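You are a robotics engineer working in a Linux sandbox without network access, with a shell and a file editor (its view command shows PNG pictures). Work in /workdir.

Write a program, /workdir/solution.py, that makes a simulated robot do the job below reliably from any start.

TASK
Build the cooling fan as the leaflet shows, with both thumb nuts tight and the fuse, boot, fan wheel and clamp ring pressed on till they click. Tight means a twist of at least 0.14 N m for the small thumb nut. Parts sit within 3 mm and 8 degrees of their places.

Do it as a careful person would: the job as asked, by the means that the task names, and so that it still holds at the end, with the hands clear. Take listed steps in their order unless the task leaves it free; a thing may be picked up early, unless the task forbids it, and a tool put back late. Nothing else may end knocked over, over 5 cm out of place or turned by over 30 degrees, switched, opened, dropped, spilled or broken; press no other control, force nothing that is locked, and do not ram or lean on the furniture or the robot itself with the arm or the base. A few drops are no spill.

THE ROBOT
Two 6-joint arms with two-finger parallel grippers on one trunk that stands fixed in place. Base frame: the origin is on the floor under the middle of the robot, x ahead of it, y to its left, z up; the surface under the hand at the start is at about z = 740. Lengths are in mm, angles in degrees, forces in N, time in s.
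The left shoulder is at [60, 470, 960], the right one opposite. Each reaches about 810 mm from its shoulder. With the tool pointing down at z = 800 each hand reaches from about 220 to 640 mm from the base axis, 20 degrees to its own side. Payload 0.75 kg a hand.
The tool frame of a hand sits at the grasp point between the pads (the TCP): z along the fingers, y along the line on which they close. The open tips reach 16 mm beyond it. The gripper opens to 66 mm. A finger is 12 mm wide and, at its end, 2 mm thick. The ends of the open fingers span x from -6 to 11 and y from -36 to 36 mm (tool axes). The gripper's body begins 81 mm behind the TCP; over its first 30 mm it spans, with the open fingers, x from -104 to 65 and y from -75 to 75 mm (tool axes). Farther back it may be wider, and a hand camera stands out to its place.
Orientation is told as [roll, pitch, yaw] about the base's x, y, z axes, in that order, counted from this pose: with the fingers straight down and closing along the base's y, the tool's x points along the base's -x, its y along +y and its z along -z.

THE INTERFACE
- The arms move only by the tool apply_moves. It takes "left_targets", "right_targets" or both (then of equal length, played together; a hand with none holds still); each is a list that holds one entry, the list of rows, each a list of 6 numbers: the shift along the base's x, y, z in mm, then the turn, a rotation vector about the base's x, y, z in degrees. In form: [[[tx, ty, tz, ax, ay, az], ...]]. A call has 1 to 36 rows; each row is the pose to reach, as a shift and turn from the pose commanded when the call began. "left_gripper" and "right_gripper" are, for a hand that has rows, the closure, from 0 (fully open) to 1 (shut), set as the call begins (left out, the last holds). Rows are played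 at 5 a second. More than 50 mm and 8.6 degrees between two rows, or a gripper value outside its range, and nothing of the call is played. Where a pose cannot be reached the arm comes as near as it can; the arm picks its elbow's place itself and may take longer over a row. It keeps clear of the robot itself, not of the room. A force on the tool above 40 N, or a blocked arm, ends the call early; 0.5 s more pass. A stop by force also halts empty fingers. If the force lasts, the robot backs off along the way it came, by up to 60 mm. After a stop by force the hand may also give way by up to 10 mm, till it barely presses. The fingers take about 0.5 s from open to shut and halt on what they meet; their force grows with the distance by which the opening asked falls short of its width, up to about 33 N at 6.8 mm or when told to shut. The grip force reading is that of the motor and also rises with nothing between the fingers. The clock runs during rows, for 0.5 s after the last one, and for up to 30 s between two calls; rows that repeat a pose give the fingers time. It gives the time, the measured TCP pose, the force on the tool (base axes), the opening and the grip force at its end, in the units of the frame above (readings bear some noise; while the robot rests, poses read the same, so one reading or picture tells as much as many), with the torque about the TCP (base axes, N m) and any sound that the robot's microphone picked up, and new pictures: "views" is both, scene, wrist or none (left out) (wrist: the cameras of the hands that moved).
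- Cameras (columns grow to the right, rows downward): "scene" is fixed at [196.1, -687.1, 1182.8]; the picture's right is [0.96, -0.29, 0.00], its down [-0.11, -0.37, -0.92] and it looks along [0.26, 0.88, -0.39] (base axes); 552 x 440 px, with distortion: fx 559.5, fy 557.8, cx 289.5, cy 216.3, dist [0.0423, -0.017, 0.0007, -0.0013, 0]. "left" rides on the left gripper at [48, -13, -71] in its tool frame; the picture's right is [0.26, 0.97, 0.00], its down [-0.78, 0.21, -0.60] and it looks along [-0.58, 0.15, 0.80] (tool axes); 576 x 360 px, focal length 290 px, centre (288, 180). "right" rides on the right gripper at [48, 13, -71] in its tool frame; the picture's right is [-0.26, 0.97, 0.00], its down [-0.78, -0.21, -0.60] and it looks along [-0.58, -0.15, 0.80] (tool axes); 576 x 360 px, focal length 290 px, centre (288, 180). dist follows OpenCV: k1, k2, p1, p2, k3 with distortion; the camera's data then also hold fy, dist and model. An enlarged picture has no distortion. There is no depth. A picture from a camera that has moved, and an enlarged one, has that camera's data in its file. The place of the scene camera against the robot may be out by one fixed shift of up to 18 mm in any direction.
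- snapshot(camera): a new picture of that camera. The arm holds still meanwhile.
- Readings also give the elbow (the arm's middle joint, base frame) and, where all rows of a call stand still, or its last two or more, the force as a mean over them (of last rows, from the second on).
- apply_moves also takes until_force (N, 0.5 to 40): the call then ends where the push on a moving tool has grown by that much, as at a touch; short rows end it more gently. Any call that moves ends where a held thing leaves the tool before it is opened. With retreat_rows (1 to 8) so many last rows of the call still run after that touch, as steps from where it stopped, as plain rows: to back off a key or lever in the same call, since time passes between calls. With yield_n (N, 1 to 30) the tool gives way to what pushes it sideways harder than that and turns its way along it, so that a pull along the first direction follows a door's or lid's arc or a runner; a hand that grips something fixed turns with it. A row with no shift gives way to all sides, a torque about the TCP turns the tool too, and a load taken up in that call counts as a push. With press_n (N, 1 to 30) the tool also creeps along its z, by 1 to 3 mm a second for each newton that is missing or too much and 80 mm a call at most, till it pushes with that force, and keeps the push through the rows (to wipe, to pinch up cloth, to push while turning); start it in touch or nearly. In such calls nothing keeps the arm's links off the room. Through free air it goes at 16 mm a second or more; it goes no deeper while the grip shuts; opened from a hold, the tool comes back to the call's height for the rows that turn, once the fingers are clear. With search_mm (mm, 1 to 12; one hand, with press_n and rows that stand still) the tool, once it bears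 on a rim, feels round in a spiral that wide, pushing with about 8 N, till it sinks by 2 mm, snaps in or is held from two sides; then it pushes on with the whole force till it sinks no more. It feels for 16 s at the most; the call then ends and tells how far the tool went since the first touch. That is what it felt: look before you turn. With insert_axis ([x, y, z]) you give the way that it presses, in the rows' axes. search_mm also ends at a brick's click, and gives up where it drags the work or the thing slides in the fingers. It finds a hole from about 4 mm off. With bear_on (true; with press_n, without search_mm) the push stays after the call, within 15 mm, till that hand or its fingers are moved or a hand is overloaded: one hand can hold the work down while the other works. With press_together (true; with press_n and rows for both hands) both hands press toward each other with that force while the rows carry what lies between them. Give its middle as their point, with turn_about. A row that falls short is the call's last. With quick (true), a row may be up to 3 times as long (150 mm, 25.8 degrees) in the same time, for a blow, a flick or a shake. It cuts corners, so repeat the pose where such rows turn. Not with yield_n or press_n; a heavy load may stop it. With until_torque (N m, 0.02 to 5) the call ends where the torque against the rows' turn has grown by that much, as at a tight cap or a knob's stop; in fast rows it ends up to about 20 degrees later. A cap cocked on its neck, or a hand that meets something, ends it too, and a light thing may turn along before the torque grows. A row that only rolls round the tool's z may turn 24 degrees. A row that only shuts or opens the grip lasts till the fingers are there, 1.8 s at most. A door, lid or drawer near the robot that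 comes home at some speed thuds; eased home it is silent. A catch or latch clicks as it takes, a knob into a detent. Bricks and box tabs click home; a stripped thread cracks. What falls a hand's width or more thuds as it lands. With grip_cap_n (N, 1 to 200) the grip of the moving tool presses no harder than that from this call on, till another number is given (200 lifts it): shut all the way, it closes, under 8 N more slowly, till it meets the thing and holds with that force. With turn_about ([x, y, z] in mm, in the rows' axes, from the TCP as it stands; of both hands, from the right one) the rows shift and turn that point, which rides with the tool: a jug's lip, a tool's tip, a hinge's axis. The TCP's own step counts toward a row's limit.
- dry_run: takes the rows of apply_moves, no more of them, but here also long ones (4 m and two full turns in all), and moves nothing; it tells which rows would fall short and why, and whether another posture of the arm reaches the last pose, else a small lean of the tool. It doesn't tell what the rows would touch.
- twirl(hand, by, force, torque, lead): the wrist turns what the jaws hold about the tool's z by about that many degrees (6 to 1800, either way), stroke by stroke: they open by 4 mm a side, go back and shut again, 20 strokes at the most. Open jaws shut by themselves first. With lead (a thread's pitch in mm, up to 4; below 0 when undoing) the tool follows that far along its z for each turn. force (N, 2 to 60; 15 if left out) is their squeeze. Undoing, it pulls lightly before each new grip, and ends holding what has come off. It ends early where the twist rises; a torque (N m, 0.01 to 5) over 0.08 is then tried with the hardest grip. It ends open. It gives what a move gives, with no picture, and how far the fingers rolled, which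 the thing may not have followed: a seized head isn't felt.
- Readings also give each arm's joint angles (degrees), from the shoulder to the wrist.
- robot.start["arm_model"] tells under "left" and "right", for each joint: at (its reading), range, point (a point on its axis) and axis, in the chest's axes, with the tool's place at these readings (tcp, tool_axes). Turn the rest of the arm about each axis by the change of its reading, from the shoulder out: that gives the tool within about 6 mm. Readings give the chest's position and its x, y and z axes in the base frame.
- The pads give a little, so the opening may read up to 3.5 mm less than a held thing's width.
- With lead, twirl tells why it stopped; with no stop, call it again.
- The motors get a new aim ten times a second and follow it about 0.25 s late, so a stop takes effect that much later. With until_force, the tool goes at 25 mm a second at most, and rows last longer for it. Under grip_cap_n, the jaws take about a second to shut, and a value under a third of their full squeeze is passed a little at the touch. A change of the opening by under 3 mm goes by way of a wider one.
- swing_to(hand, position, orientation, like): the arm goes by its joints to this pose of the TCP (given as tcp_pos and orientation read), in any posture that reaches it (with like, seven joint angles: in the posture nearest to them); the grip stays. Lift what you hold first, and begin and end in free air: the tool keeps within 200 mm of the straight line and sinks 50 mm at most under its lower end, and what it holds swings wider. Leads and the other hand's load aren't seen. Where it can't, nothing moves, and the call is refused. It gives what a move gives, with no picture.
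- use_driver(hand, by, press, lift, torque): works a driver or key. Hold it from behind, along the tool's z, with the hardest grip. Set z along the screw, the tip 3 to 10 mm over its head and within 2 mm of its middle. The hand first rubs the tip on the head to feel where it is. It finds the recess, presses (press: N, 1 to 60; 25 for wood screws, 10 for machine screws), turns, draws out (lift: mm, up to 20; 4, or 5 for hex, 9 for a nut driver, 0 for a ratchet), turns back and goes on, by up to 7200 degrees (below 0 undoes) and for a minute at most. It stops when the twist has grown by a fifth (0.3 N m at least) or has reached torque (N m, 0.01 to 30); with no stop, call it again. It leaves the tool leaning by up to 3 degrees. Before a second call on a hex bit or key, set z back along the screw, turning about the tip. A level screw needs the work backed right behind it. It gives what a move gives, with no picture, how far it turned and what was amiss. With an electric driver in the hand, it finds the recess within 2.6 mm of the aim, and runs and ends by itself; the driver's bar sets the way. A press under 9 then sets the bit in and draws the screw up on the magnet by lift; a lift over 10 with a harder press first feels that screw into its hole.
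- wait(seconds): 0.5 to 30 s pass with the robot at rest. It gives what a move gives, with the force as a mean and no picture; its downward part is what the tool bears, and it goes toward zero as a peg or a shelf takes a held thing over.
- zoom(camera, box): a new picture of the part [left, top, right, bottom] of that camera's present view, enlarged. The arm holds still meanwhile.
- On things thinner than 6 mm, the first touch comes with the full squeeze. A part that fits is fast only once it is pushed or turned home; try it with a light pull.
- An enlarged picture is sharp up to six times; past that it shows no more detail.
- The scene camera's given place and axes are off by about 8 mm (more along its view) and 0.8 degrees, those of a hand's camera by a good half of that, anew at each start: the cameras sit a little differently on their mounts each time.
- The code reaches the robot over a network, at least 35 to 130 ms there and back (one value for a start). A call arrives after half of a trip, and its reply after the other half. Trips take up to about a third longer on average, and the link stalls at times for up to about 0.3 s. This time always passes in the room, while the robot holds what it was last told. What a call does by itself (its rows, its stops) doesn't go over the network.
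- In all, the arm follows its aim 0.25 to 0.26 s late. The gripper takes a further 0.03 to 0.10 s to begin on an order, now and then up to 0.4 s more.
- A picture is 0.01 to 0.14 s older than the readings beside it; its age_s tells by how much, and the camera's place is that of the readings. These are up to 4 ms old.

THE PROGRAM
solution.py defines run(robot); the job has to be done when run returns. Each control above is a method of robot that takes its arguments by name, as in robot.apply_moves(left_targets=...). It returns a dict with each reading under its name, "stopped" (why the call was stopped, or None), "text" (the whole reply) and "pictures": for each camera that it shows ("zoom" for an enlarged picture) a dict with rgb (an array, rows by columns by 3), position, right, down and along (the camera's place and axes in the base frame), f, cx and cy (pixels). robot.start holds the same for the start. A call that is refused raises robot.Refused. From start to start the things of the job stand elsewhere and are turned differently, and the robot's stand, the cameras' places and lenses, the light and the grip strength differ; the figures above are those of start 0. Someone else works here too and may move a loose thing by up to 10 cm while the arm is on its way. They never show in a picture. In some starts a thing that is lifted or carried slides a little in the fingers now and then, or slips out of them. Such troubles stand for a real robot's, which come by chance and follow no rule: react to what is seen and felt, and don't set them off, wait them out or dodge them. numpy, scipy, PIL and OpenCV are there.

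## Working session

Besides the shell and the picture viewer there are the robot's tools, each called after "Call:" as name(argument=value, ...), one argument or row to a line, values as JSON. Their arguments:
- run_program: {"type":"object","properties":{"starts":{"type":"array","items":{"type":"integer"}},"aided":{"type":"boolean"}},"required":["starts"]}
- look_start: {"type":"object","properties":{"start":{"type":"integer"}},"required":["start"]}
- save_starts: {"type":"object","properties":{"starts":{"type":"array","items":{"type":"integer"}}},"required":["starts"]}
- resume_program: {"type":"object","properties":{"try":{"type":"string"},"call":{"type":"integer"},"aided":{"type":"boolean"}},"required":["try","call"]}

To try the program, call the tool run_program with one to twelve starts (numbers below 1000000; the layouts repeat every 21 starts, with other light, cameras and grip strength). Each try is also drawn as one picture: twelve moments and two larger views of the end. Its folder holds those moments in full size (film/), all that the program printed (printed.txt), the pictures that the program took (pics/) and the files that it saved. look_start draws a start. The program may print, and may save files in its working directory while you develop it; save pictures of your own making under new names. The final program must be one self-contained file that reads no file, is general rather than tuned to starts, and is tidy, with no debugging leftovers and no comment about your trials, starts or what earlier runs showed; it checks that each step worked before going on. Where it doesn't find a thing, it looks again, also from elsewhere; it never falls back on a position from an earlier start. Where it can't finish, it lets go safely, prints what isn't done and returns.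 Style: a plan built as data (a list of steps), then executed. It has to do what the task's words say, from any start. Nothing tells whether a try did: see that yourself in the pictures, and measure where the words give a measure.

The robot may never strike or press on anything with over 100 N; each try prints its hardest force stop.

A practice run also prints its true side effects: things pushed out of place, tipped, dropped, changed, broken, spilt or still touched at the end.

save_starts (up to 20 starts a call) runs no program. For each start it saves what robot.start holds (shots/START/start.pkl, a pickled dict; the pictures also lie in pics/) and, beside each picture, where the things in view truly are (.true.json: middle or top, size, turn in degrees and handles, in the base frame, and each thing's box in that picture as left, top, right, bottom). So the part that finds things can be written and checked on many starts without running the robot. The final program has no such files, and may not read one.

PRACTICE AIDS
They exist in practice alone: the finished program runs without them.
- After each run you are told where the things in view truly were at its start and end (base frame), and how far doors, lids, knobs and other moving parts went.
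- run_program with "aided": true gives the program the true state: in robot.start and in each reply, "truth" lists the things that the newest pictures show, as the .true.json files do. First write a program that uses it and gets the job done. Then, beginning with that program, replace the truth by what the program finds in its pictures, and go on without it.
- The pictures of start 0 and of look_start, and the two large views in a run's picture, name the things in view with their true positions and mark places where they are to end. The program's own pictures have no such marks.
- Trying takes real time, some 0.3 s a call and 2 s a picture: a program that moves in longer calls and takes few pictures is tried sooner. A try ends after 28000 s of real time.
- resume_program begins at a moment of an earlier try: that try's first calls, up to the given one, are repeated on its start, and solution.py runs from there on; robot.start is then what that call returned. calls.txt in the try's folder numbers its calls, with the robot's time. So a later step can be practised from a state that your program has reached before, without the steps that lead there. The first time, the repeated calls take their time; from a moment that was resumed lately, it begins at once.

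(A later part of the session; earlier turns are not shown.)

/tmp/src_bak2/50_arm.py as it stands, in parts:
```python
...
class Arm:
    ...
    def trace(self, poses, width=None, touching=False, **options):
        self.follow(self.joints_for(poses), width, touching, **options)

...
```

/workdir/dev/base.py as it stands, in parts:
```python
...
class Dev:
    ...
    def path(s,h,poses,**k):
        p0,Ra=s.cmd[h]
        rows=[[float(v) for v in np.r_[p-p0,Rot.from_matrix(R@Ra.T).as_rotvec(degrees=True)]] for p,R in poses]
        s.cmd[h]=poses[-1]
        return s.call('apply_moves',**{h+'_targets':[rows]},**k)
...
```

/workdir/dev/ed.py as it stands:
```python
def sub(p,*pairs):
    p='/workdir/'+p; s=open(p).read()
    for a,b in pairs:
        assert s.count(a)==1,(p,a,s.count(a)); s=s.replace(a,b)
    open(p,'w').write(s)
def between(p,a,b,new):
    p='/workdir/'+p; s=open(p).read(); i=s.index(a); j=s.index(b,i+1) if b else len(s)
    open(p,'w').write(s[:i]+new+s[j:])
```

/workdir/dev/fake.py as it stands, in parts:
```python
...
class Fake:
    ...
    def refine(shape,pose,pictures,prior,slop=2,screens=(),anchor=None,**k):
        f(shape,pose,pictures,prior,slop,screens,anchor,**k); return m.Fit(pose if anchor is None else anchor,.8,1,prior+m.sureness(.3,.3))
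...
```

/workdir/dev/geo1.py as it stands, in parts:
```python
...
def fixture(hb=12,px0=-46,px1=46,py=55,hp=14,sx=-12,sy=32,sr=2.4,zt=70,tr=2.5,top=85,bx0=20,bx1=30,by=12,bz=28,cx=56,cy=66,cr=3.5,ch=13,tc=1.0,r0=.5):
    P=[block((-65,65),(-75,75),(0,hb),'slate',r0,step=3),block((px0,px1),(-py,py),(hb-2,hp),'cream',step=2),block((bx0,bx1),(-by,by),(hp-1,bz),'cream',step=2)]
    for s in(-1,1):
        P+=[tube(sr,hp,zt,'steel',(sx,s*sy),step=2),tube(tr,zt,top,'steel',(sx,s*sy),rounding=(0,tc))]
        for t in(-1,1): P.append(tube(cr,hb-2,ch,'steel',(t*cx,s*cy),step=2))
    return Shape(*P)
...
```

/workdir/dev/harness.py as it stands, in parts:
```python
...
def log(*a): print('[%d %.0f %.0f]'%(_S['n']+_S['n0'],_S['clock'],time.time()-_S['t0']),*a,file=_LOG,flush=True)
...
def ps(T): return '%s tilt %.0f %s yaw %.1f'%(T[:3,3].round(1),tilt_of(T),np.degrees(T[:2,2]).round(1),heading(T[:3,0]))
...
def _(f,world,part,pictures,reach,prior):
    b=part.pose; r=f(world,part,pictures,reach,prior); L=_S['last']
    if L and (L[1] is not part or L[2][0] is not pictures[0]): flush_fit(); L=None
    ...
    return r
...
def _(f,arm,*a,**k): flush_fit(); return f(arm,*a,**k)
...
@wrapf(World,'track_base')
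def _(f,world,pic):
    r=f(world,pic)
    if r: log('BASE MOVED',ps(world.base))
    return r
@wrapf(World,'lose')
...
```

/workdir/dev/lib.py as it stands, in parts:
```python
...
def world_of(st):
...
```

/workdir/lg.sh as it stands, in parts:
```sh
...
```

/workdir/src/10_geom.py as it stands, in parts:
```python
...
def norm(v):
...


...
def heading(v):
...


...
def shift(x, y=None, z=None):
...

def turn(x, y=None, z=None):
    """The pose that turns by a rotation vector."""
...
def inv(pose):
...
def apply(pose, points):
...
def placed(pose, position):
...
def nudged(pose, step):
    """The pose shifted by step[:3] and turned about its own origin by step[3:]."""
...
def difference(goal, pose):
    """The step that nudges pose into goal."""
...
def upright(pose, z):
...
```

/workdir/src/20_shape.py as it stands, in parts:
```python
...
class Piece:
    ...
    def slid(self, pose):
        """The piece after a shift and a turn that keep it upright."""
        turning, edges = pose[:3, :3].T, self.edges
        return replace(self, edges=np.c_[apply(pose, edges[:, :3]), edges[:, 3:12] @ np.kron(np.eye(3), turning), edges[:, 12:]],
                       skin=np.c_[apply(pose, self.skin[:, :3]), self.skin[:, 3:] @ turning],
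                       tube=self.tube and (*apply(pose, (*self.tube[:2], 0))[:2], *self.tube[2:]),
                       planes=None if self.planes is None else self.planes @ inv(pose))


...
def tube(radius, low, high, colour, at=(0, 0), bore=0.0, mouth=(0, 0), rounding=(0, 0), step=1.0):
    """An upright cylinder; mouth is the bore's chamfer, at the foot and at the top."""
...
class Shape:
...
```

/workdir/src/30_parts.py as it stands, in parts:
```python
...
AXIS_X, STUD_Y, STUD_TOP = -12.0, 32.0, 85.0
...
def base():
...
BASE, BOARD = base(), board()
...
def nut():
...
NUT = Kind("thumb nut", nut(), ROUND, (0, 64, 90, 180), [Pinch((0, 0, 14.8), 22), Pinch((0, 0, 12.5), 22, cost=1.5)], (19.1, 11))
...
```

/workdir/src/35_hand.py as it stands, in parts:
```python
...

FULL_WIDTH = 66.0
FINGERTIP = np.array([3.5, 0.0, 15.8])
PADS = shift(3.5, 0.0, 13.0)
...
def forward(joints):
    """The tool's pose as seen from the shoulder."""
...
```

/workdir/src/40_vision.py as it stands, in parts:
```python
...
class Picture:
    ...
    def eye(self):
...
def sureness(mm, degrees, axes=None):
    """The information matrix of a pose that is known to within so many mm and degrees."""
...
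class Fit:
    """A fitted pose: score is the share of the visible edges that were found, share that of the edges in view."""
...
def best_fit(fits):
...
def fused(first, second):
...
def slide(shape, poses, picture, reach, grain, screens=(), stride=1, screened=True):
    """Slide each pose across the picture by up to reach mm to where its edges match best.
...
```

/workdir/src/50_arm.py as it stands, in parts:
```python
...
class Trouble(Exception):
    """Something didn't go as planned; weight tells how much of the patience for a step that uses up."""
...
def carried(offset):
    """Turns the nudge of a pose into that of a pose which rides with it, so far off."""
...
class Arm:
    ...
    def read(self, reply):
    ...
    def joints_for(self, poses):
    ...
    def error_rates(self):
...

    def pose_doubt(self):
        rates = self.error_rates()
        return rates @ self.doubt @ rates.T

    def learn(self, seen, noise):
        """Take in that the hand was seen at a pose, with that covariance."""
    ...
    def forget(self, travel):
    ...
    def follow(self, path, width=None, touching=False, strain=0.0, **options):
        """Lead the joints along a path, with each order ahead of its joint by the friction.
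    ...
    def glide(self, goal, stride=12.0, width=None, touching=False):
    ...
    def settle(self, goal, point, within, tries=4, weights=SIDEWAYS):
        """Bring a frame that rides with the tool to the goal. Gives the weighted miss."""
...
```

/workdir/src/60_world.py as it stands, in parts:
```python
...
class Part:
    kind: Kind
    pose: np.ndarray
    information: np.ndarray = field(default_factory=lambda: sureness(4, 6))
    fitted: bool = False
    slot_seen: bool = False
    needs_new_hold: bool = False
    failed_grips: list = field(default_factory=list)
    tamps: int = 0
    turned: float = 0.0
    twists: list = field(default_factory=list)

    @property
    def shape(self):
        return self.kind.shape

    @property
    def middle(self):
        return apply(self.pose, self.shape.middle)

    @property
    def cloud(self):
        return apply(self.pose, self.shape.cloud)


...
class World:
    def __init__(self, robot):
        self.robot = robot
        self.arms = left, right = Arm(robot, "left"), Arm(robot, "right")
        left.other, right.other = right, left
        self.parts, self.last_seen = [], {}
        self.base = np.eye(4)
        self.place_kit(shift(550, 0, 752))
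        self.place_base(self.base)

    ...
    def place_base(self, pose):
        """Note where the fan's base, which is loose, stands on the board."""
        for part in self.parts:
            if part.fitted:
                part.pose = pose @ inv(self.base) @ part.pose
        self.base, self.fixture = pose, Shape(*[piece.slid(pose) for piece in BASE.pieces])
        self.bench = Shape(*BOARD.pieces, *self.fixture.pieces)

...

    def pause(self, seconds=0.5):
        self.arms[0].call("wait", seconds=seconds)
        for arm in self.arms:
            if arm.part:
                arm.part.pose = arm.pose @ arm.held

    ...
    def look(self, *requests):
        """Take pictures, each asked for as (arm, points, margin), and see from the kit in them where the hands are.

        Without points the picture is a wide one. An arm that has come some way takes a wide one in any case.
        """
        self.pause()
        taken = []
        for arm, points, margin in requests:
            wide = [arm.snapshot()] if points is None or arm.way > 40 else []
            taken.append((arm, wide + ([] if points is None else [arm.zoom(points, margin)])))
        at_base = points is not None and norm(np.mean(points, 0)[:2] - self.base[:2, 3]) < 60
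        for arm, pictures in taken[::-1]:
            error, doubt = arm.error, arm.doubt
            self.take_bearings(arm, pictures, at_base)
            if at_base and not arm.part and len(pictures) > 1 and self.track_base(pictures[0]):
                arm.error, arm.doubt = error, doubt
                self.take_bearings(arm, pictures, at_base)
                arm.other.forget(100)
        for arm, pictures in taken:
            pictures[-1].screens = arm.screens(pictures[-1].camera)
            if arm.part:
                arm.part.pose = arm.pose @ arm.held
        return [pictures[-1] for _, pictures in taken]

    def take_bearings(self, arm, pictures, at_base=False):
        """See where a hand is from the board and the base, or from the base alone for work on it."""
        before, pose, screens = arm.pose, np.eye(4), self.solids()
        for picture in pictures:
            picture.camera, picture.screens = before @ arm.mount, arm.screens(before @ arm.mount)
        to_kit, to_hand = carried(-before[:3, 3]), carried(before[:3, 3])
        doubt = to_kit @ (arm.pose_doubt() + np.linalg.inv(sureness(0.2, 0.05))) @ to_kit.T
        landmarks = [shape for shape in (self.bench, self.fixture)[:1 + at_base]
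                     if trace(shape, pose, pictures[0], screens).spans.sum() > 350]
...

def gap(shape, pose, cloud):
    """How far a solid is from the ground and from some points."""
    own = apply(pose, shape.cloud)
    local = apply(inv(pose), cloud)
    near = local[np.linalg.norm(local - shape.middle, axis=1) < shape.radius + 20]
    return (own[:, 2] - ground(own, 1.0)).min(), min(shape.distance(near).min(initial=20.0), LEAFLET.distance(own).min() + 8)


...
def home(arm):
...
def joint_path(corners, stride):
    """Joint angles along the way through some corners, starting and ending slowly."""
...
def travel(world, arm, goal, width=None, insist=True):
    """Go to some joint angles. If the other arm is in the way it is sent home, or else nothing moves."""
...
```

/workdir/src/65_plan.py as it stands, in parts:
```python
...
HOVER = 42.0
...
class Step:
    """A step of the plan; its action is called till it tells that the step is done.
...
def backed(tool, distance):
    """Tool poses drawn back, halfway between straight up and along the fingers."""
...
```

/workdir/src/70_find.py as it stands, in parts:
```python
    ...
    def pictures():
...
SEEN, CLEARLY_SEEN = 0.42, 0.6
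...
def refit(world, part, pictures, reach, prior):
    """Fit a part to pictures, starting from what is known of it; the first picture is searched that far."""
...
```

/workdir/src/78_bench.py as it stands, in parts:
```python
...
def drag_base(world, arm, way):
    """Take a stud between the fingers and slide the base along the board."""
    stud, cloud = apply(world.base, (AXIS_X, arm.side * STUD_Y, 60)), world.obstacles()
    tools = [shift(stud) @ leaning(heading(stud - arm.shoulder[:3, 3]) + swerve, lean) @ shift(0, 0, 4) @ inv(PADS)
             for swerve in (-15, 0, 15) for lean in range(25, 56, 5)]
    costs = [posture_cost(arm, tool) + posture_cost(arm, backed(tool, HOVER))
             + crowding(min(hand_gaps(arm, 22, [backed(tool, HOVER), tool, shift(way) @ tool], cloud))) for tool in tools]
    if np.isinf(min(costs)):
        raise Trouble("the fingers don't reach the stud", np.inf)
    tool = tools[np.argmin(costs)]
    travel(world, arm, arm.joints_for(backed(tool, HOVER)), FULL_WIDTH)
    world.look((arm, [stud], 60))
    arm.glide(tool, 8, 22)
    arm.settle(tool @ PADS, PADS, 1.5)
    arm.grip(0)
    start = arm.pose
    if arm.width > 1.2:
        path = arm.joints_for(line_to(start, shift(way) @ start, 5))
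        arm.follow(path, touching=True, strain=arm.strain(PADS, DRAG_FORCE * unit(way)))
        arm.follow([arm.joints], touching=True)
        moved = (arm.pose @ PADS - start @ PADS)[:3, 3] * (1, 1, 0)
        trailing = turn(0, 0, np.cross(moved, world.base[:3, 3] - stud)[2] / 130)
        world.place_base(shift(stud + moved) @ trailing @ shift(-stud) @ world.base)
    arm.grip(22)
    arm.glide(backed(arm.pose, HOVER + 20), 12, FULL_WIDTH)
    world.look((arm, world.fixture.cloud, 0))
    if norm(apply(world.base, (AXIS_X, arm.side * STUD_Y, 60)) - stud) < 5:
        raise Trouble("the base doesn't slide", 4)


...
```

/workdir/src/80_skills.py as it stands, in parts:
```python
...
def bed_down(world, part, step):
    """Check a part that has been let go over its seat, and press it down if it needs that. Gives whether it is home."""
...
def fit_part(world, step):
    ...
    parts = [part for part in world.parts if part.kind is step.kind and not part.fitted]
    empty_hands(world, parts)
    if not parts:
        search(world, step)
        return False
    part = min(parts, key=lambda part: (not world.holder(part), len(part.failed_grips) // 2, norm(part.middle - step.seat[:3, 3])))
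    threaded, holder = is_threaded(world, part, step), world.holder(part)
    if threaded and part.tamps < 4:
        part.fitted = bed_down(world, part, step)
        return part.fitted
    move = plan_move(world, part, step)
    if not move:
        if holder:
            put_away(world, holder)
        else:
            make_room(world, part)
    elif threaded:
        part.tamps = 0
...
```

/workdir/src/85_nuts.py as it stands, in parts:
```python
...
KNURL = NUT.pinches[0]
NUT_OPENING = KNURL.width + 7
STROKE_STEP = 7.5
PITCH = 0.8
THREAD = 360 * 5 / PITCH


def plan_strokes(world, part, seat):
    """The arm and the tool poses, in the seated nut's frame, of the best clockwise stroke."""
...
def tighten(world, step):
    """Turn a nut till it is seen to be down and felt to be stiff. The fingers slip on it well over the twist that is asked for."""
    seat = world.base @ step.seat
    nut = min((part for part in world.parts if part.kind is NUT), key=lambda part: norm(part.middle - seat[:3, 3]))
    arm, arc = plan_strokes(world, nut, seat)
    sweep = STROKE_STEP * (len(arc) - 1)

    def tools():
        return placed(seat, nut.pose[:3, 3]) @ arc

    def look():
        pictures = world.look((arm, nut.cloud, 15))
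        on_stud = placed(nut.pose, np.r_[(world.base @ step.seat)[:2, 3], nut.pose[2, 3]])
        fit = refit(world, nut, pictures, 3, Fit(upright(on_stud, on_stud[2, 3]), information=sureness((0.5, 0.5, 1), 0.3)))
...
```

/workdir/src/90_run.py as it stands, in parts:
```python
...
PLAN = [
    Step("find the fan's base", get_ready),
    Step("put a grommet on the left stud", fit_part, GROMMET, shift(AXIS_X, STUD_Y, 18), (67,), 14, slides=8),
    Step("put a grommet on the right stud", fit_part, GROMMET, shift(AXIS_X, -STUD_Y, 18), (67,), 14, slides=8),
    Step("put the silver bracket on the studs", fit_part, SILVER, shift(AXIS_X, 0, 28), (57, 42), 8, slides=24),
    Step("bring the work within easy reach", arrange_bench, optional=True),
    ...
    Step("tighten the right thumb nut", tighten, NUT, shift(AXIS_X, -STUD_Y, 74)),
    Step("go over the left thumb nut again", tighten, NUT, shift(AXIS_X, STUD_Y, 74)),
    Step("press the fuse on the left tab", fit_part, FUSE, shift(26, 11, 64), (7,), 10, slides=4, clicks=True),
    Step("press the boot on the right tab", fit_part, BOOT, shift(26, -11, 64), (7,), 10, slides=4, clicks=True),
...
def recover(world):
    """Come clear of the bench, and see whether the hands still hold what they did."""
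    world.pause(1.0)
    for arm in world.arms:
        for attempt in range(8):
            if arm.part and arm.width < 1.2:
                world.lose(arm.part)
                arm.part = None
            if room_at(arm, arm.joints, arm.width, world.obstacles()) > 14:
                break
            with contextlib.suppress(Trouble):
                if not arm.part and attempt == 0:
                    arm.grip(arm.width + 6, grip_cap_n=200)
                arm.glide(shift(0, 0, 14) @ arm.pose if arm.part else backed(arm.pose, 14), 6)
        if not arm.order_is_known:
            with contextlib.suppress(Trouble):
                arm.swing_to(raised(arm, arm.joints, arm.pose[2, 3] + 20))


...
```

```bash
cd /workdir; cp -r src /tmp/src_bak3; python - <<'EOF'
exec(open('/workdir/dev/ed.py').read())
sub('src/20_shape.py',('''                       tube=self.tube and (*apply(pose, (*self.tube[:2], 0))[:2], *self.tube[2:]),
                       planes=None if self.planes is None else self.planes @ inv(pose))''',
'''                       tube=self.tube and (*apply(pose, (*self.tube[:2], 0))[:2], *self.tube[2:4], *self.tube[4:] + pose[2, 3]),
                       planes=None if self.planes is None else self.planes @ inv(pose), corners=apply(pose, self.corners))'''))
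sub('src/60_world.py',('''        self.base = np.eye(4)
        self.place_kit''','''        self.base, self.assembly = np.eye(4), list(BASE.pieces)
        self.place_kit'''))
between('src/60_world.py','''        self.base, self.fixture = pose''','''    def pause(''','''        self.base, self.bench = pose, Shape(*BOARD.pieces, *[piece.slid(pose) for piece in BASE.pieces])
        self.fan = Shape(*[piece.slid(pose) for piece in self.assembly])
        self.landmarks = Shape(*BOARD.pieces, *self.fan.pieces)

    def build_in(self, part, seat):
        """Note that a part is on its seat. Unless it is still to be turned, it serves as a landmark from now on."""
        part.fitted, part.pose = True, self.base @ seat
        if part.is_landmark:
            self.assembly += [replace(piece, skin=piece.skin[:0]).slid(seat) for piece in part.shape.pieces]
            self.place_base(self.base)

''')
sub('src/60_world.py',('''    @property
    def middle(self):
        return apply(self.pose, self.shape.middle)
''','''    @property
    def is_landmark(self):
        return self.fitted and self.kind is not NUT

    @property
    def middle(self):
        return apply(self.pose, self.shape.middle)
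'''))
between('src/60_world.py','''            error, doubt = arm.error, arm.doubt
''','''        for arm, pictures in taken:
''','''            if at_base and not arm.part and len(pictures) > 1:
                self.track_base(arm, pictures[0])
            self.take_bearings(arm, pictures, at_base)
''')
between('src/60_world.py','''    def take_bearings(''','''def gap(''','''    def sight(self, shape, pictures, expected, doubt, screens=()):
        """Fit the board, the fan or both to some pictures, of which the first is searched if it is a wide one."""
        screens, pose = [*screens, *[(part.shape, part.pose) for part in self.parts if not part.is_landmark]], expected
        if trace(shape, pose, pictures[0], screens).spans.sum() < 350:
            return None

        def roughly(starts):
            return best_fit(refine(shape, start, pictures[:1], np.linalg.inv(4 * doubt), slop, screens, expected)
                            for start, slop in starts)

        if pictures[0].focal < 1.1 * self.arms[0].lens.focal:
            fit, spread = roughly([(pose, 1.5), (pose, 5)]), np.sqrt(np.trace(doubt[:3, :3]))
            if spread > 4 or fit.score < CLEARLY_SEEN:
                guesses = [turn(0, 0, yaw) @ pose for yaw in ((-4, -2, 0, 2, 4) if spread > 20 else (0,))]
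                slid = slide(shape, guesses, pictures[0], 2 * spread + 5, 2.5, screens)[:3]
                fit = best_fit([fit, roughly([(start, 4) for _, start in slid])])
            pose = fit.pose
        fit = refine(shape, pose, pictures, np.linalg.inv(doubt), 1.0, screens, expected)
        return fit if fit.score > 0.35 else None

    def take_bearings(self, arm, pictures, at_base=False):
        """See where a hand is from the board and the fan, or from the fan alone for work on it."""
        before = arm.pose
        for picture in pictures:
            picture.camera, picture.screens = before @ arm.mount, arm.screens(before @ arm.mount)
        fit = self.sight(self.fan if at_base else self.landmarks, pictures, np.eye(4), arm.scene_doubt())
        if fit:
            to_hand = carried(before[:3, 3])
            arm.learn(inv(fit.pose) @ before, to_hand @ np.linalg.inv(fit.information) @ to_hand.T + np.linalg.inv(sureness(0.1, 0.06)))
            for picture in pictures:
                picture.camera = inv(fit.pose) @ picture.camera
                picture.screens = arm.screens(picture.camera)
        return fit

    def track_base(self, arm, picture):
        """See in a wide picture whether the base has slid on the board. A small change is taken in only by a share."""
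        doubt, sliding = arm.scene_doubt(), np.diag([8, 8, 0, 0, 0, 3]) ** 2
        board = self.sight(BOARD, [picture], np.eye(4), doubt, [(self.fan, np.eye(4))])
        known = Fit(np.eye(4), information=np.linalg.inv(doubt))
        if board:
            known = fused(known, replace(board, information=(board.information - known.information) / BOARD_DOUBT))
        doubt = np.linalg.inv(known.information) + sliding
        fan = self.sight(self.fan, [picture], known.pose, doubt)
        if fan:
            gain = sliding @ np.linalg.inv(doubt)
            step = gain @ difference(fan.pose, known.pose)
            return step, np.sqrt(np.diag(sliding - gain @ sliding + gain @ np.linalg.inv(fan.information) @ gain.T)), board and board.score, fan.score


BOARD_DOUBT = 10


''')
sub('src/50_arm.py',('''    def pose_doubt(self):
        rates = self.error_rates()
        return rates @ self.doubt @ rates.T
''','''    def scene_doubt(self):
        """The covariance of the kit's pose as the hand's camera sees it."""
        rates, to_kit = self.error_rates(), carried(-self.pose[:3, 3])
        return to_kit @ (rates @ self.doubt @ rates.T + np.linalg.inv(sureness(0.2, 0.05))) @ to_kit.T
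'''))
sub('src/80_skills.py',('''        part.fitted = bed_down(world, part, step)
''','''        if bed_down(world, part, step):
            world.build_in(part, step.seat)
'''))
sub('src/78_bench.py',('world.fixture.cloud','world.fan.cloud'))
EOF
grep -n "pose_doubt" src/*.py dev/lib.py; ./build.sh dev/truth.py dev/harness.py; python dev/lint.py; sed -n '/^def world_of/,/^def loadfit/p' dev/lib.py; cat runs/035_start7/pics/343_zoom.json | tr -d ' \n' | cut -c1-400
cat > dev/replay.py <<'EOF'
from lib import *
import re,functools
@functools.lru_cache(None)
def picfiles(run):
    d=f'/workdir/runs/{run}'; C=[int(l.split()[0]) for l in open(d+'/calls.txt') if l.split()[-1] in('zoom','snapshot')]
    F=sorted((f for f in glob.glob(d+'/pics/*.png') if int(os.path.basename(f).split('_')[0])>0),key=lambda f:int(os.path.basename(f).split('_')[0]))
    return dict(zip(C[::-1],F[::-1]))
def raw(run,c):
    f=picfiles(run)[c]; J=json.load(open(f[:-4]+'.json')); J['rgb']=cv2.imread(f)[...,::-1]; return J
def looks(run):
    """(call, o-number, [calls of pictures])"""
    out={}
    for l in open(f'/workdir/runs/{run}/log.txt'):
        m=re.match(r'\[(\d+) \S+ \S+\] +refit o(\d+)',l)
        if m and int(m[1]) not in out and int(m[1]) in picfiles(run):
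            n=int(m[1]); c=[n]
            while c[0]-1 in picfiles(run): c.insert(0,c[0]-1)
            if len(c)<5: out[n]=(n,int(m[2]),c)
    return list(out.values())
def seat_of(w,p):
    return min((s.seat for s in PLAN if s.kind is p.kind),key=lambda s:norm(apply(w.base@s,p.shape.middle)-p.middle))
def setup(run,o,calls,carry=None):
    D=pickle.load(open(f'/workdir/runs/{run}/o/{o:03d}.pkl','rb')); w=world_of(D['state'])
    if len(w.assembly)==len(BASE.pieces):
        for p in w.parts:
            if p.is_landmark: w.build_in(p,seat_of(w,p))
    if carry:
        w.place_base(carry.base)
        for k in ('base_doubt',):
            if hasattr(carry,k): setattr(w,k,getattr(carry,k))
        for a,b in zip(w.arms,carry.arms):
            a.error,a.doubt=b.error,b.doubt; a.forget(1.3*norm(difference(forward(a.joints),forward(b.joints))*(1,1,1,3,3,3)))
            if a.part: a.part.pose=a.pose@a.held
    taken={}
    for c in calls:
        r=raw(run,c); a=min(w.arms,key=lambda a:norm((a.stand@forward(a.joints)@a.mount)[:3,3]-r['position'])); taken.setdefault(a,[]).append(a.picture(r))
    return w,list(taken.items()),D
EOF
cat > dev/tb1.py <<'EOF'
import sys,time
from replay import *
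run=sys.argv[1]; carry=None
for n,o,calls in looks(run):
    if run=='035_start7' and n>851: break
    if carry and run=='035_start9' and n>317: carry.place_base(shift(-18,18.7,0)@turn(0,0,3))
    w,taken,D=setup(run,o,calls,carry); at=norm(D['before'][:2,3]-w.base[:2,3])<60
    if not carry: w.place_base(np.eye(4))
    for a,P in taken[::-1]:
        s=''
        if at and not a.part and len(P)>1:
            t=time.time(); r=w.track_base(a,P[0])
            s='TB none' if not r else 'TB %5.1f %5.1f %5.1f sd %.1f %.1f %.1f sc %.2f %.2f'%(*r[0][[0,1,5]],*r[1][[0,1,5]],r[2] or 0,r[3])
        b=a.pose; f=w.take_bearings(a,P,at); d=difference(a.pose,b)
        if s or norm(d[:3])>2.5: print(n,a.name[0],'%.2f'%(f.score if f else 0),'%.1f %.1f'%(norm(d[:3]),norm(d[3:])),s)
    carry=w
EOF
cd dev; export OMP_NUM_THREADS=1; time (python tb1.py 035_start7 > /tmp/p1 2>&1 & python tb1.py 035_start9 > /tmp/p2 2>&1; wait); paste <(cut -c1-70 /tmp/p1) <(cut -c1-70 /tmp/p2)
```

```text
2761 solution.py
undefined {}
unused [] long lines 5
def world_of(st):
    w=World(FakeRobot(0)); K={k.name:k for k in KIT}
    w.place_base(st['fan']); w.robot_base=st['base']; w.parts=[Part(K[n],**{k:v for k,v in d.items() if k in Part.__dataclass_fields__}) for n,d in st['parts']]; w.last_seen={K[k]:v for k,v in st['last_seen'].items()}
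    for a,(d,i,j) in zip(w.arms,st['arms']):
        a.__dict__.update(d); a.part=None if i is None else w.parts[i]; a.pinch=a.part and a.part.kind.pinches[j]
    return w
def loadfit(run,n):
{"position":[334.1,77.5,886.6],"right":[0.0432,0.9989,-0.0162],"down":[0.7427,-0.0212,0.6693],"along":[0.6682,-0.0409,-0.7428],"f":393.3,"cx":300.2,"cy":244.5,"age_s":0.014}
152 r 0.68 1.7 1.1 TB   2.1   0.3  -0.5 sd 0.4 0.8 0.2 sc 0.69 0.66	154 r 0.78 3.0 0.4 TB   0.4  -0.6   0.2 sd 0.3 0.7 0.1 sc 0.73 0.81
180 l 0.70 0.3 0.1 TB  -0.1  -0.1  -0.0 sd 0.3 0.3 0.1 sc 0.70 0.69	184 l 0.68 0.6 0.1 TB  -2.5  -0.4  -0.2 sd 0.4 0.3 0.1 sc 0.75 0.65
185 r 0.70 0.2 0.0 TB   1.2   0.5  -0.3 sd 0.2 0.3 0.1 sc 0.69 0.67	212 r 0.68 1.3 0.3 TB  -0.0  -0.3  -0.0 sd 0.3 0.7 0.2 sc 0.67 0.72
211 r 0.62 1.4 0.2 TB   0.8   0.9  -0.3 sd 0.4 0.8 0.2 sc 0.61 0.61	242 l 0.70 0.9 0.3 TB   0.1   0.6   0.1 sd 0.4 0.5 0.2 sc 0.74 0.68
239 l 0.72 0.5 0.3 TB   0.2   0.3  -0.3 sd 0.4 0.5 0.1 sc 0.71 0.70	269 r 0.73 1.8 0.3 TB   0.9  -0.3   0.0 sd 0.4 0.6 0.1 sc 0.79 0.74
244 l 0.82 5.1 0.9 	303 l 0.66 0.3 0.2 TB  -2.0   0.8  -0.1 sd 0.3 0.5 0.1 sc 0.57 0.67
263 r 0.66 1.6 0.5 TB  -0.5   1.3   0.3 sd 0.3 0.5 0.2 sc 0.63 0.64	340 l 0.74 2.7 0.7 
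294 l 0.76 0.5 0.1 TB   0.9   0.3   0.0 sd 0.2 0.4 0.1 sc 0.80 0.79	378 l 0.65 1.4 0.4 TB   2.1   1.0   0.3 sd 0.3 0.6 0.2 sc 0.65 0.64
353 r 0.64 2.3 0.4 TB   0.5  -0.1  -0.0 sd 0.3 0.5 0.2 sc 0.70 0.57	402 r 0.65 3.4 0.6 TB   1.9   0.5   0.5 sd 0.3 0.4 0.1 sc 0.76 0.62
382 l 0.79 0.5 0.1 TB   1.0   0.4   0.2 sd 0.2 0.3 0.1 sc 0.73 0.77	427 r 0.62 2.0 0.8 TB   1.7   0.6   0.6 sd 0.3 0.8 0.2 sc 0.77 0.65
387 l 0.73 3.1 0.7 	451 l 0.66 1.0 0.3 TB   0.8  -0.4   0.2 sd 0.3 0.4 0.2 sc 0.74 0.58
407 r 0.60 0.1 0.1 TB   0.9   0.3  -0.1 sd 0.2 0.3 0.1 sc 0.64 0.57	475 r 0.67 1.4 0.4 TB   0.5   1.8   0.4 sd 0.3 0.6 0.2 sc 0.76 0.67
434 l 0.66 0.2 0.2 TB   2.0   0.1  -0.1 sd 0.3 0.4 0.1 sc 0.82 0.61	505 l 0.62 1.0 0.3 TB   0.8   0.3   0.4 sd 0.3 0.3 0.1 sc 0.65 0.58
487 l 0.63 0.6 0.2 TB   0.5  -0.5   0.2 sd 0.3 0.3 0.1 sc 0.73 0.60	510 r 0.75 3.7 0.4 
512 l 0.64 1.3 0.3 TB   0.4  -0.4  -0.1 sd 0.3 0.5 0.1 sc 0.68 0.62	559 l 0.62 2.1 0.3 TB   1.4  -0.1   0.2 sd 0.3 0.8 0.2 sc 0.70 0.59
550 r 0.68 0.5 0.2 TB   0.7  -0.0  -0.0 sd 0.2 0.4 0.1 sc 0.60 0.69	597 r 0.68 0.7 0.3 TB   0.1   0.3   0.3 sd 0.4 0.4 0.2 sc 0.71 0.63
576 l 0.62 0.3 0.4 TB   0.1  -0.0   0.0 sd 0.3 0.4 0.2 sc 0.68 0.60	621 l 0.63 3.3 0.5 TB   2.8   0.4   0.4 sd 0.4 0.6 0.2 sc 0.75 0.57
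598 r 0.64 0.4 0.2 TB  -0.0  -0.0   0.1 sd 0.3 0.3 0.1 sc 0.73 0.64	643 r 0.69 0.9 0.2 TB   1.1   1.1   0.3 sd 0.3 0.3 0.1 sc 0.75 0.69
606 r 0.58 0.4 0.1 TB   0.4  -0.3   0.3 sd 0.3 0.8 0.2 sc 0.69 0.56	649 l 0.68 0.5 0.4 TB   2.9   1.0   0.8 sd 0.4 0.3 0.1 sc 0.70 0.64
606 l 0.63 2.1 1.3 TB   2.4  -0.1   0.0 sd 0.3 0.4 0.2 sc 0.83 0.60	663 l 0.67 0.4 0.2 TB   0.2   0.7  -0.1 sd 0.4 0.3 0.1 sc 0.74 0.64
622 r 0.59 0.2 0.0 TB   0.2   0.0   0.2 sd 0.2 0.3 0.1 sc 0.68 0.56	674 l 0.66 0.2 0.1 TB  -0.1   0.4  -0.2 sd 0.2 0.2 0.1 sc 0.73 0.64
622 l 0.63 0.2 0.0 TB   1.0   0.9  -0.6 sd 0.2 0.3 0.1 sc 0.81 0.58	685 l 0.64 0.2 0.1 TB  -0.1   0.3  -0.3 sd 0.2 0.2 0.1 sc 0.74 0.63
628 l 0.61 1.0 0.4 TB   2.3   0.3   0.3 sd 0.3 0.4 0.1 sc 0.79 0.58	696 l 0.63 0.3 0.1 TB   0.3   0.3  -0.3 sd 0.2 0.2 0.1 sc 0.75 0.62
640 l 0.63 0.4 0.2 TB   0.5   0.7  -0.1 sd 0.3 0.3 0.1 sc 0.77 0.62	707 l 0.62 0.1 0.1 TB   0.1   0.2  -0.2 sd 0.2 0.2 0.1 sc 0.75 0.62
651 l 0.62 0.2 0.0 TB  -0.2   0.3  -0.2 sd 0.2 0.2 0.1 sc 0.78 0.60	718 l 0.65 0.3 0.1 TB  -0.2   0.5  -0.4 sd 0.3 0.2 0.1 sc 0.74 0.63
662 l 0.65 0.4 0.1 TB   0.2   0.6  -0.4 sd 0.2 0.2 0.1 sc 0.77 0.63	729 l 0.63 0.4 0.1 TB  -0.3   0.5  -0.5 sd 0.3 0.2 0.1 sc 0.76 0.62
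673 l 0.62 0.4 0.2 TB  -0.2   0.6  -0.5 sd 0.2 0.2 0.1 sc 0.77 0.62	757 l 0.63 1.0 0.2 TB   1.3   0.9   0.3 sd 0.3 0.4 0.1 sc 0.71 0.62
684 l 0.62 0.5 0.1 TB  -0.4   0.5  -0.4 sd 0.2 0.2 0.1 sc 0.77 0.60	777 r 0.66 0.7 0.2 TB   0.1   0.7   0.1 sd 0.3 0.5 0.1 sc 0.77 0.64
695 l 0.62 0.3 0.1 TB  -0.3   0.1  -0.2 sd 0.2 0.2 0.1 sc 0.78 0.60	783 r 0.70 1.7 0.6 TB   1.0   0.8  -0.1 sd 0.3 0.6 0.2 sc 0.73 0.68
726 l 0.66 1.2 0.5 TB   0.2   0.5  -0.1 sd 0.3 0.5 0.1 sc 0.75 0.63	795 r 0.68 0.2 0.1 TB   0.9  -0.0  -0.2 sd 0.2 0.5 0.1 sc 0.71 0.67
753 r 0.58 0.3 0.4 TB   1.5   0.2   0.4 sd 0.3 0.4 0.1 sc 0.79 0.52	807 r 0.68 0.3 0.0 TB   0.4  -0.5  -0.2 sd 0.2 0.3 0.1 sc 0.71 0.67
759 r 0.61 1.1 0.5 TB   1.1  -0.0   0.5 sd 0.3 0.6 0.1 sc 0.71 0.58	818 r 0.67 0.3 0.1 TB   0.3  -0.4  -0.2 sd 0.2 0.3 0.1 sc 0.72 0.67
771 r 0.61 0.5 0.2 TB   1.1  -0.0   0.1 sd 0.3 0.5 0.1 sc 0.68 0.63	829 r 0.68 0.1 0.0 TB   0.4  -0.2  -0.2 sd 0.2 0.3 0.1 sc 0.71 0.68
783 r 0.62 0.2 0.1 TB   0.6  -0.1  -0.2 sd 0.2 0.3 0.1 sc 0.63 0.62	840 r 0.69 0.2 0.0 TB   0.4  -0.0  -0.2 sd 0.2 0.3 0.1 sc 0.71 0.67
796 r 0.62 0.2 0.0 TB   0.7   0.2  -0.3 sd 0.2 0.3 0.1 sc 0.62 0.64	851 r 0.68 0.2 0.1 TB   0.3  -0.4  -0.3 sd 0.2 0.3 0.1 sc 0.70 0.67
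807 r 0.62 0.2 0.1 TB   0.4   0.3  -0.2 sd 0.2 0.3 0.1 sc 0.63 0.63	863 l 0.64 1.1 0.1 TB  -0.1  -0.4   0.1 sd 0.5 0.4 0.2 sc 0.71 0.59
818 r 0.63 0.1 0.0 TB   0.4   0.0  -0.2 sd 0.2 0.2 0.1 sc 0.63 0.63	900 r 0.81 2.5 0.8 
829 r 0.61 0.2 0.0 TB   0.3  -0.3  -0.1 sd 0.2 0.2 0.1 sc 0.62 0.62	938 r 0.65 1.4 0.4 TB   0.5   0.4  -0.3 sd 0.3 0.8 0.2 sc 0.66 0.65
840 r 0.62 0.1 0.0 TB   0.5   0.2  -0.2 sd 0.2 0.2 0.1 sc 0.62 0.62	969 l 0.64 0.3 0.2 TB   0.4   0.1   0.0 sd 0.3 0.5 0.2 sc 0.76 0.56
850 l 0.62 0.7 0.6 TB   1.4   0.7   0.6 sd 0.4 0.4 0.1 sc 0.77 0.59	998 l 0.60 0.2 0.3 TB  -0.1   0.1  -0.3 sd 0.3 0.4 0.1 sc 0.66 0.59
	1040 r 0.64 0.5 0.1 TB  -0.3   0.2   0.1 sd 0.3 0.4 0.1 sc 0.82 0.60
	1065 l 0.62 0.5 0.1 TB   0.3  -0.4   0.0 sd 0.3 0.4 0.1 sc 0.75 0.62
	1098 r 0.00 0.0 0.0 TB  -0.2  -1.2   0.8 sd 0.3 0.4 0.2 sc 0.72 0.49
	1104 r 0.74 2.9 0.2 
	1123 l 0.60 0.8 0.2 TB   0.8  -0.9  -0.4 sd 0.3 0.9 0.2 sc 0.70 0.60
	1155 l 0.57 0.4 0.0 TB  -0.9  -0.1  -0.3 sd 0.2 0.3 0.1 sc 0.70 0.57
	1193 r 0.65 0.8 0.5 TB   0.8   1.3   1.8 sd 0.5 0.5 0.2 sc 0.81 0.64
	1200 r 0.65 2.8 2.0 TB   0.8   2.5   3.2 sd 0.4 0.5 0.2 sc 0.75 0.67
	1200 l 0.57 1.0 0.3 TB   0.3  -0.2  -0.1 sd 0.3 0.5 0.2 sc 0.70 0.56
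	1213 r 0.63 0.7 0.4 TB  -2.0   1.1   0.8 sd 0.2 0.3 0.1 sc 0.59 0.60
real	0m50.875s
user	1m23.520s
sys	0m0.870s
```

```bash
cd /workdir; python - <<'EOF'
exec(open('/workdir/dev/ed.py').read())
sub('src/60_world.py',
('''            self.assembly += [replace(piece, skin=piece.skin[:0]).slid(seat) for piece in part.shape.pieces]
''','''            solid = [piece for piece in part.shape.pieces if piece.tube or piece.planes is not None]
            self.assembly += [replace(piece, skin=piece.skin[:0]).slid(seat) for piece in solid]
'''),
('''        for arm, pictures in taken[::-1]:
            if at_base and not arm.part and len(pictures) > 1:
                self.track_base(arm, pictures[0])
            self.take_bearings(arm, pictures, at_base)
''','''        for arm, pictures in taken[::-1]:
            if at_base and len(pictures) > 1:
                self.track_base(arm, pictures[0])
        for arm, pictures in taken:
            self.take_bearings(arm, pictures, at_base)
'''),
('''                guesses = [turn(0, 0, yaw) @ pose for yaw in ((-4, -2, 0, 2, 4) if spread > 20 else (0,))]
''','''                count = int(np.sqrt(doubt[5, 5]))
                guesses = [turn(0, 0, 2 * step) @ pose for step in range(-count, count + 1)]
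'''))
between('src/60_world.py','''        doubt, sliding = arm.scene_doubt()''','''def gap(''','''        known = Fit(np.eye(4), information=np.linalg.inv(arm.scene_doubt()))
        board = self.sight(BOARD, [picture], known.pose, arm.scene_doubt(), [(self.fan, known.pose)])
        if board:
            known = fused(known, replace(board, information=(board.information - known.information) / 10))
        for mm, degrees, least in ((8, 2.9, 0.42), (40, 8, 0.55)):
            sliding = np.diag([mm, mm, 0, 0, 0, degrees]) ** 2
            doubt = np.linalg.inv(known.information) + sliding
            fan = self.sight(self.fan, [picture], known.pose, doubt)
            if fan and fan.score > least:
                step = sliding @ np.linalg.solve(doubt, difference(fan.pose, known.pose))
                has_slid = norm(step) > 4
                self.place_base(nudged(np.eye(4), step * (1 if has_slid else 0.25)) @ self.base)
                arm.other.forget(100 * has_slid)
                break


''')
sub('src/90_run.py',('''    Step("go over the left thumb nut again", tighten, NUT, shift(AXIS_X, STUD_Y, 74)),
''',''),
('''                if not arm.part and attempt == 0:
''','''                if not arm.part and attempt == 0 and arm.width > SHUT:
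'''),('arm.width < 1.2','arm.width < SHUT'))
sub('src/78_bench.py',('arm.width > 1.2','arm.width > SHUT'))
sub('src/35_hand.py',('FULL_WIDTH = 66.0\n','SHUT, FULL_WIDTH = 1.2, 66.0\n'))
sub('src/60_world.py',('''    twists: list = field(default_factory=list)
''',''))
between('src/85_nuts.py','''    sweep = STROKE_STEP''',None,'''    sweep, twists = STROKE_STEP * (len(arc) - 1), []

    def tools():
        return placed(seat, nut.pose[:3, 3]) @ arc

    def look():
        pictures = world.look((arm, nut.cloud, 15))
        on_stud = placed(seat, np.r_[(world.base @ step.seat)[:2, 3], nut.pose[2, 3]])
        fit = refit(world, nut, pictures, 3, Fit(on_stud, information=sureness((0.5, 0.5, 1), 0.3)))
        if fit.score < 0.36 or norm((fit.pose - on_stud)[:2, 3]) > 2.5:
            raise Trouble("the thumb nut isn't seen on its stud")
        nut.pose = fit.pose

    travel(world, arm.other, home(arm.other))
    travel(world, arm, arm.joints_for(backed(tools()[0], HOVER)), NUT_OPENING)
    look()
    arm.glide(tools()[0], 10)
    while nut.turned < 2 * THREAD:
        arm.settle(tools()[0] @ PADS, PADS, 1.8, 2, np.array([1, 1, 0.7, 0.2, 0.2, 0.1]))
        joints = arm.joints_for(tools())
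        arm.follow([arm.joints, arm.joints, *joint_path(joints, 110)], 0, True, quick=True)
        if abs(arm.width - KNURL.width + 1) > 2.5:
            raise Trouble("the fingers missed the thumb nut")
        twists.append(arm.torque[2])
        nut.turned += sweep
        nut.pose = upright(nut.pose, max(nut.pose[2, 3] - PITCH * sweep / 360, seat[2, 3]))
        arm.follow([arm.joints, *joint_path(joints[::-1], 110)], NUT_OPENING, quick=True)
        if len(twists) % 4 == 0:
            look()
        if nut.pose[2, 3] - seat[2, 3] < 1.5 and sum(twist > STIFF for twist in twists[-4:]) > 2:
            arm.glide(backed(arm.pose, HOVER))
            return True
    raise Trouble("the thumb nut doesn't get tight", np.inf)
''')
sub('src/85_nuts.py',('''THREAD = 360 * 5 / PITCH
''','''THREAD = 360 * 5 / PITCH
# The twist that is asked for, and what the joints' friction adds to its reading.
STIFF = 0.14 + 0.06
'''))
sub('dev/harness.py',('''def _(f,world,pic):
    r=f(world,pic)
    if r: log('BASE MOVED',ps(world.base))
    return r''','''def _(f,world,*a):
    b=world.base; f(world,*a)
    if norm(difference(world.base,b))>1.5: log('BASE MOVED',world.base[:2,3].round(1),'%.1f'%heading(world.base[:3,0]))'''),
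('''    w.place_base(st['fan']); w.robot_base''','''    w.assembly=list(BASE.pieces); w.place_base(st['fan']); w.robot_base'''),
('''    for a,(d,i,j) in zip(w.arms,st['arms']):''','''    for p in w.parts:
        if p.is_landmark: w.build_in(p,min((s.seat for s in PLAN if s.kind is p.kind),key=lambda s:norm(apply(w.base@s,p.shape.middle)-p.middle)))
    for a,(d,i,j) in zip(w.arms,st['arms']):'''))
EOF
./build.sh dev/truth.py dev/harness.py; python dev/lint.py; X="bearings|travel|glide" ./lg.sh 035_start7 170 186 | cut -c1-170; X="bearings|travel|glide" ./lg.sh 035_start7 582 622 | cut -c1-170;  X="bearings|travel" ./lg.sh 035_start9 506 521 | cut -c1-170
```

```text
2764 solution.py
undefined {}
unused [] long lines 4
170 edge [-8.2 33.6 32.2] [-0.2 0 0.2] p0 F [2 -2 1] 14.5
171 edge [-9.1 34.3 22.7] [0.2 0.1 -0.2] p0 F [-5 5 3] 14.5
172 edge [-9.1 34.4 18.8] [0.2 0 0.1] p0 F [-8 6 4] 14.5
174 grip 21.5 -> 21.8 0.1 moved [-0.8 0.2 -1.5 0 0.4 -0 ]
176 CHECKPOINT 1
180 BASE MOVED [0.9 -1 0 ] tilt 0 [0 0.] yaw 0.6
180 refit o007 grommet sc 0.60 sh 0.92 gr -4.4 [-12 31.6 19.9] tilt 2 [-1.7 1.2] yaw -46.7 moved [-3.8 -2.2 1.9 -1.2 -1.7 -0 ] TRUE d[-0 -0 2.] T0 z[18 28.]
180 check_seat -> 2.1462214038580107
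180 TAMP left az -39 lean 25
185 BASE MOVED [3.5 -0.7 0 ] tilt 0 [0 0.] yaw -0.1
185 refit o008 grommet sc 0.70 sh 0.92 gr 4.3 [-7.4 31.1 18.9] tilt 2 [-1.9 0.5] yaw -38.9 moved [4.1 0.3 0.9 -0.5 -1.9 0 ] TRUE d[4 -1 1.] T0 z[18 28.]
185 check_seat -> 1.1978172768670667
185 STEP 2 put a grommet on the right stud
186 CHECKPOINT 2
186 PLAN grommet [-120 183 3.] T4 left (0, 0, 6.5) az -158 lean 30 -> [-9 -33 18.] T0 az -45 lean 35 [-45 61 50 -0 34 1.] 0.0 1.3s
582 edge [-11 31.4 88 ] [1.4 0.7 0.4] p0 F [-7 -11 1] 20.9
583 edge [-11.2 31.9 85.4] [0.8 0.7 0.7] p0 F [-5 -8 2] 20.9
584 edge [-10.9 31.9 81.9] [0.5 0.5 1 ] p0 F [-7 -8 1] 20.9
585 edge [-10.9 32 81.9] [0.7 0.5 0.7] p0 F [-4 -5 2] 20.9
586 edge [-11.3 32.2 78.8] [0.2 0.7 1.1] p0 F [-2 -3 2] 20.9
590 refit o061 thumb nut sc 0.64 sh 0.98 gr -3.7 [-11.3 32.3 79.3] tilt 1 [0.7 0.4] yaw -157.4 moved [-0 -0.1 0.3 -0.4 -0.1 0 ] TRUE d[1 0 1.] T0 z[79 98.]
592 grip 27.9 -> 27.9 0.0 moved [-0.9 0.3 0.3 -0.1 0.1 0 ]
594 CHECKPOINT 9
598 BASE MOVED [-1 2.5 0 ] tilt 0 [0 0.] yaw -0.0
598 refit o062 thumb nut sc 0.51 sh 1.00 gr -3.0 [-11.4 33.8 80.1] tilt 5 [-4.4 1.6] yaw -149.9 moved [-0.3 2 1.1 -1.6 -4.4 0 ] TRUE d[-0 2 2.] T0 z[79 98.]
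598 check_seat -> 2.0079409480418207
598 TAMP left az -39 lean 25
606 BASE MOVED [-1.1 -2.3 0 ] tilt 0 [0 0.] yaw -0.3
606 BASE MOVED [2.3 -1.6 0 ] tilt 0 [0 0.] yaw 0.8
606 refit o063 thumb nut sc 0.46 sh 1.00 gr -3.1 [-12.3 31.5 82.1] tilt 0 [0.1 -0.3] yaw -162.4 moved [0.7 -3 3.1 0.3 0.1 -0 ] TRUE d[-0 -1 4.] T0 z[79 98.]
606 check_seat -> 3.162053499190577
608 edge [-11.5 30.3 105.3] [-0.7 0 -0.2] p0 F [-3 3 1] 30.8
609 edge [-12 31.5 103.7] [-0.3 0.1 -0.2] p0 F [-1 2 1] 30.8
610 grip 11.0 -> 13.0 0.0 moved [-0.5 0.6 -1.8 0.2 0.2 -0.1]
611 edge [-13.3 31.1 99.1] [-0.4 0.8 0.2] p0 F [-6 6 0] 12.1
612 edge [-11.4 31.5 99.1] [0 0.4 -0.3] p0 F [0 0 1] 15.0
613 edge [-12.4 31.4 98.6] [0 0.7 -0.4] p0 F [-3 2 2] 15.2
616 grip 31.0 -> 30.8 0.1 moved [1.6 -1.2 5.6 -0.7 -0.8 -0 ]
616 bed_down -> False
617 CHECKPOINT 9
622 refit o064 thumb nut sc 0.71 sh 1.00 gr -0.3 [-10.2 30.4 79 ] tilt 0 [-0.2 -0.1] yaw -163.7 moved [-0 0.1 0 0.1 -0.2 0 ] TRUE d[2 -2 1.] T0 z[79 98.]
622 check_seat -> 0.04355620993693776
622 STEP 10 tighten the left thumb nut
506 CHECKPOINT 8
506 PLAN gold bracket [-170 -293 -1.] T89 right (0, 0, 22.8) az -23 lean 44 -> [-28 18 56.] T0 az 3 lean 45 [54 52 61 -52 47 80.] 0.0 0.4s
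510 refit o049 gold bracket sc 0.76 sh 1.00 gr -0.7 [-159 -293.5 -1.8] tilt 89 [-55 16.1] yaw 116.2 moved [0.8 2.3 -0.3 7.2 -2.5 0 ] TRUE d[-1 -1 1.] T90 z[-12 6.]
511 glide [-199.2 -281.6 19.5] miss [0.4 1 -0.5 0 0.2 -0 ] F [1 2 2.]
513 refit o050 gold bracket sc 0.77 sh 1.00 gr 0.7 [-158.7 -294.2 -2.8] tilt 90 [-54.9 16.4] yaw 25.7 moved [-0.1 -0.6 0 0 -0.1 -0 ] TRUE d[-1 -1 0.] T90 z[-12 6.]
514 glide [-194 -283.7 6.1] miss [-0.9 -0.3 -0.3 -0.3 0.3 0.2] F [-3 -3 5.]
515 edge [-182.2 -289.6 -4.2] [-0.5 -0.4 -0.5] p0 F [-2 -2 4] 32.7
516 edge [-180.7 -287.2 -4.3] [-0.2 -0.6 -0.1] p0 F [-2 -2 4] 32.7
517 edge [-181.3 -287.9 -4.1] [-0.5 -0.7 -0.3] p0 F [-1 -2 2] 32.7
518 grip 0.0 -> 18.6 3.8 moved [0.1 0.4 0.9 -0.2 -0.3 -0.2]
519 TEXT apply_moves ['stopped in row 1 (right hand): the held thing left the tool; the commanded pose is now the measured one']
519 TROUBLE Stopped('the right arm was stopped: stopped in row 1 (right hand): the held thing left the tool; the commanded pose is now the measured one') ['carry_out', 'a
521 grip 24.6 -> 24.6 0.1 moved [0.2 0 0.1 0.1 -0 -0 ]
```

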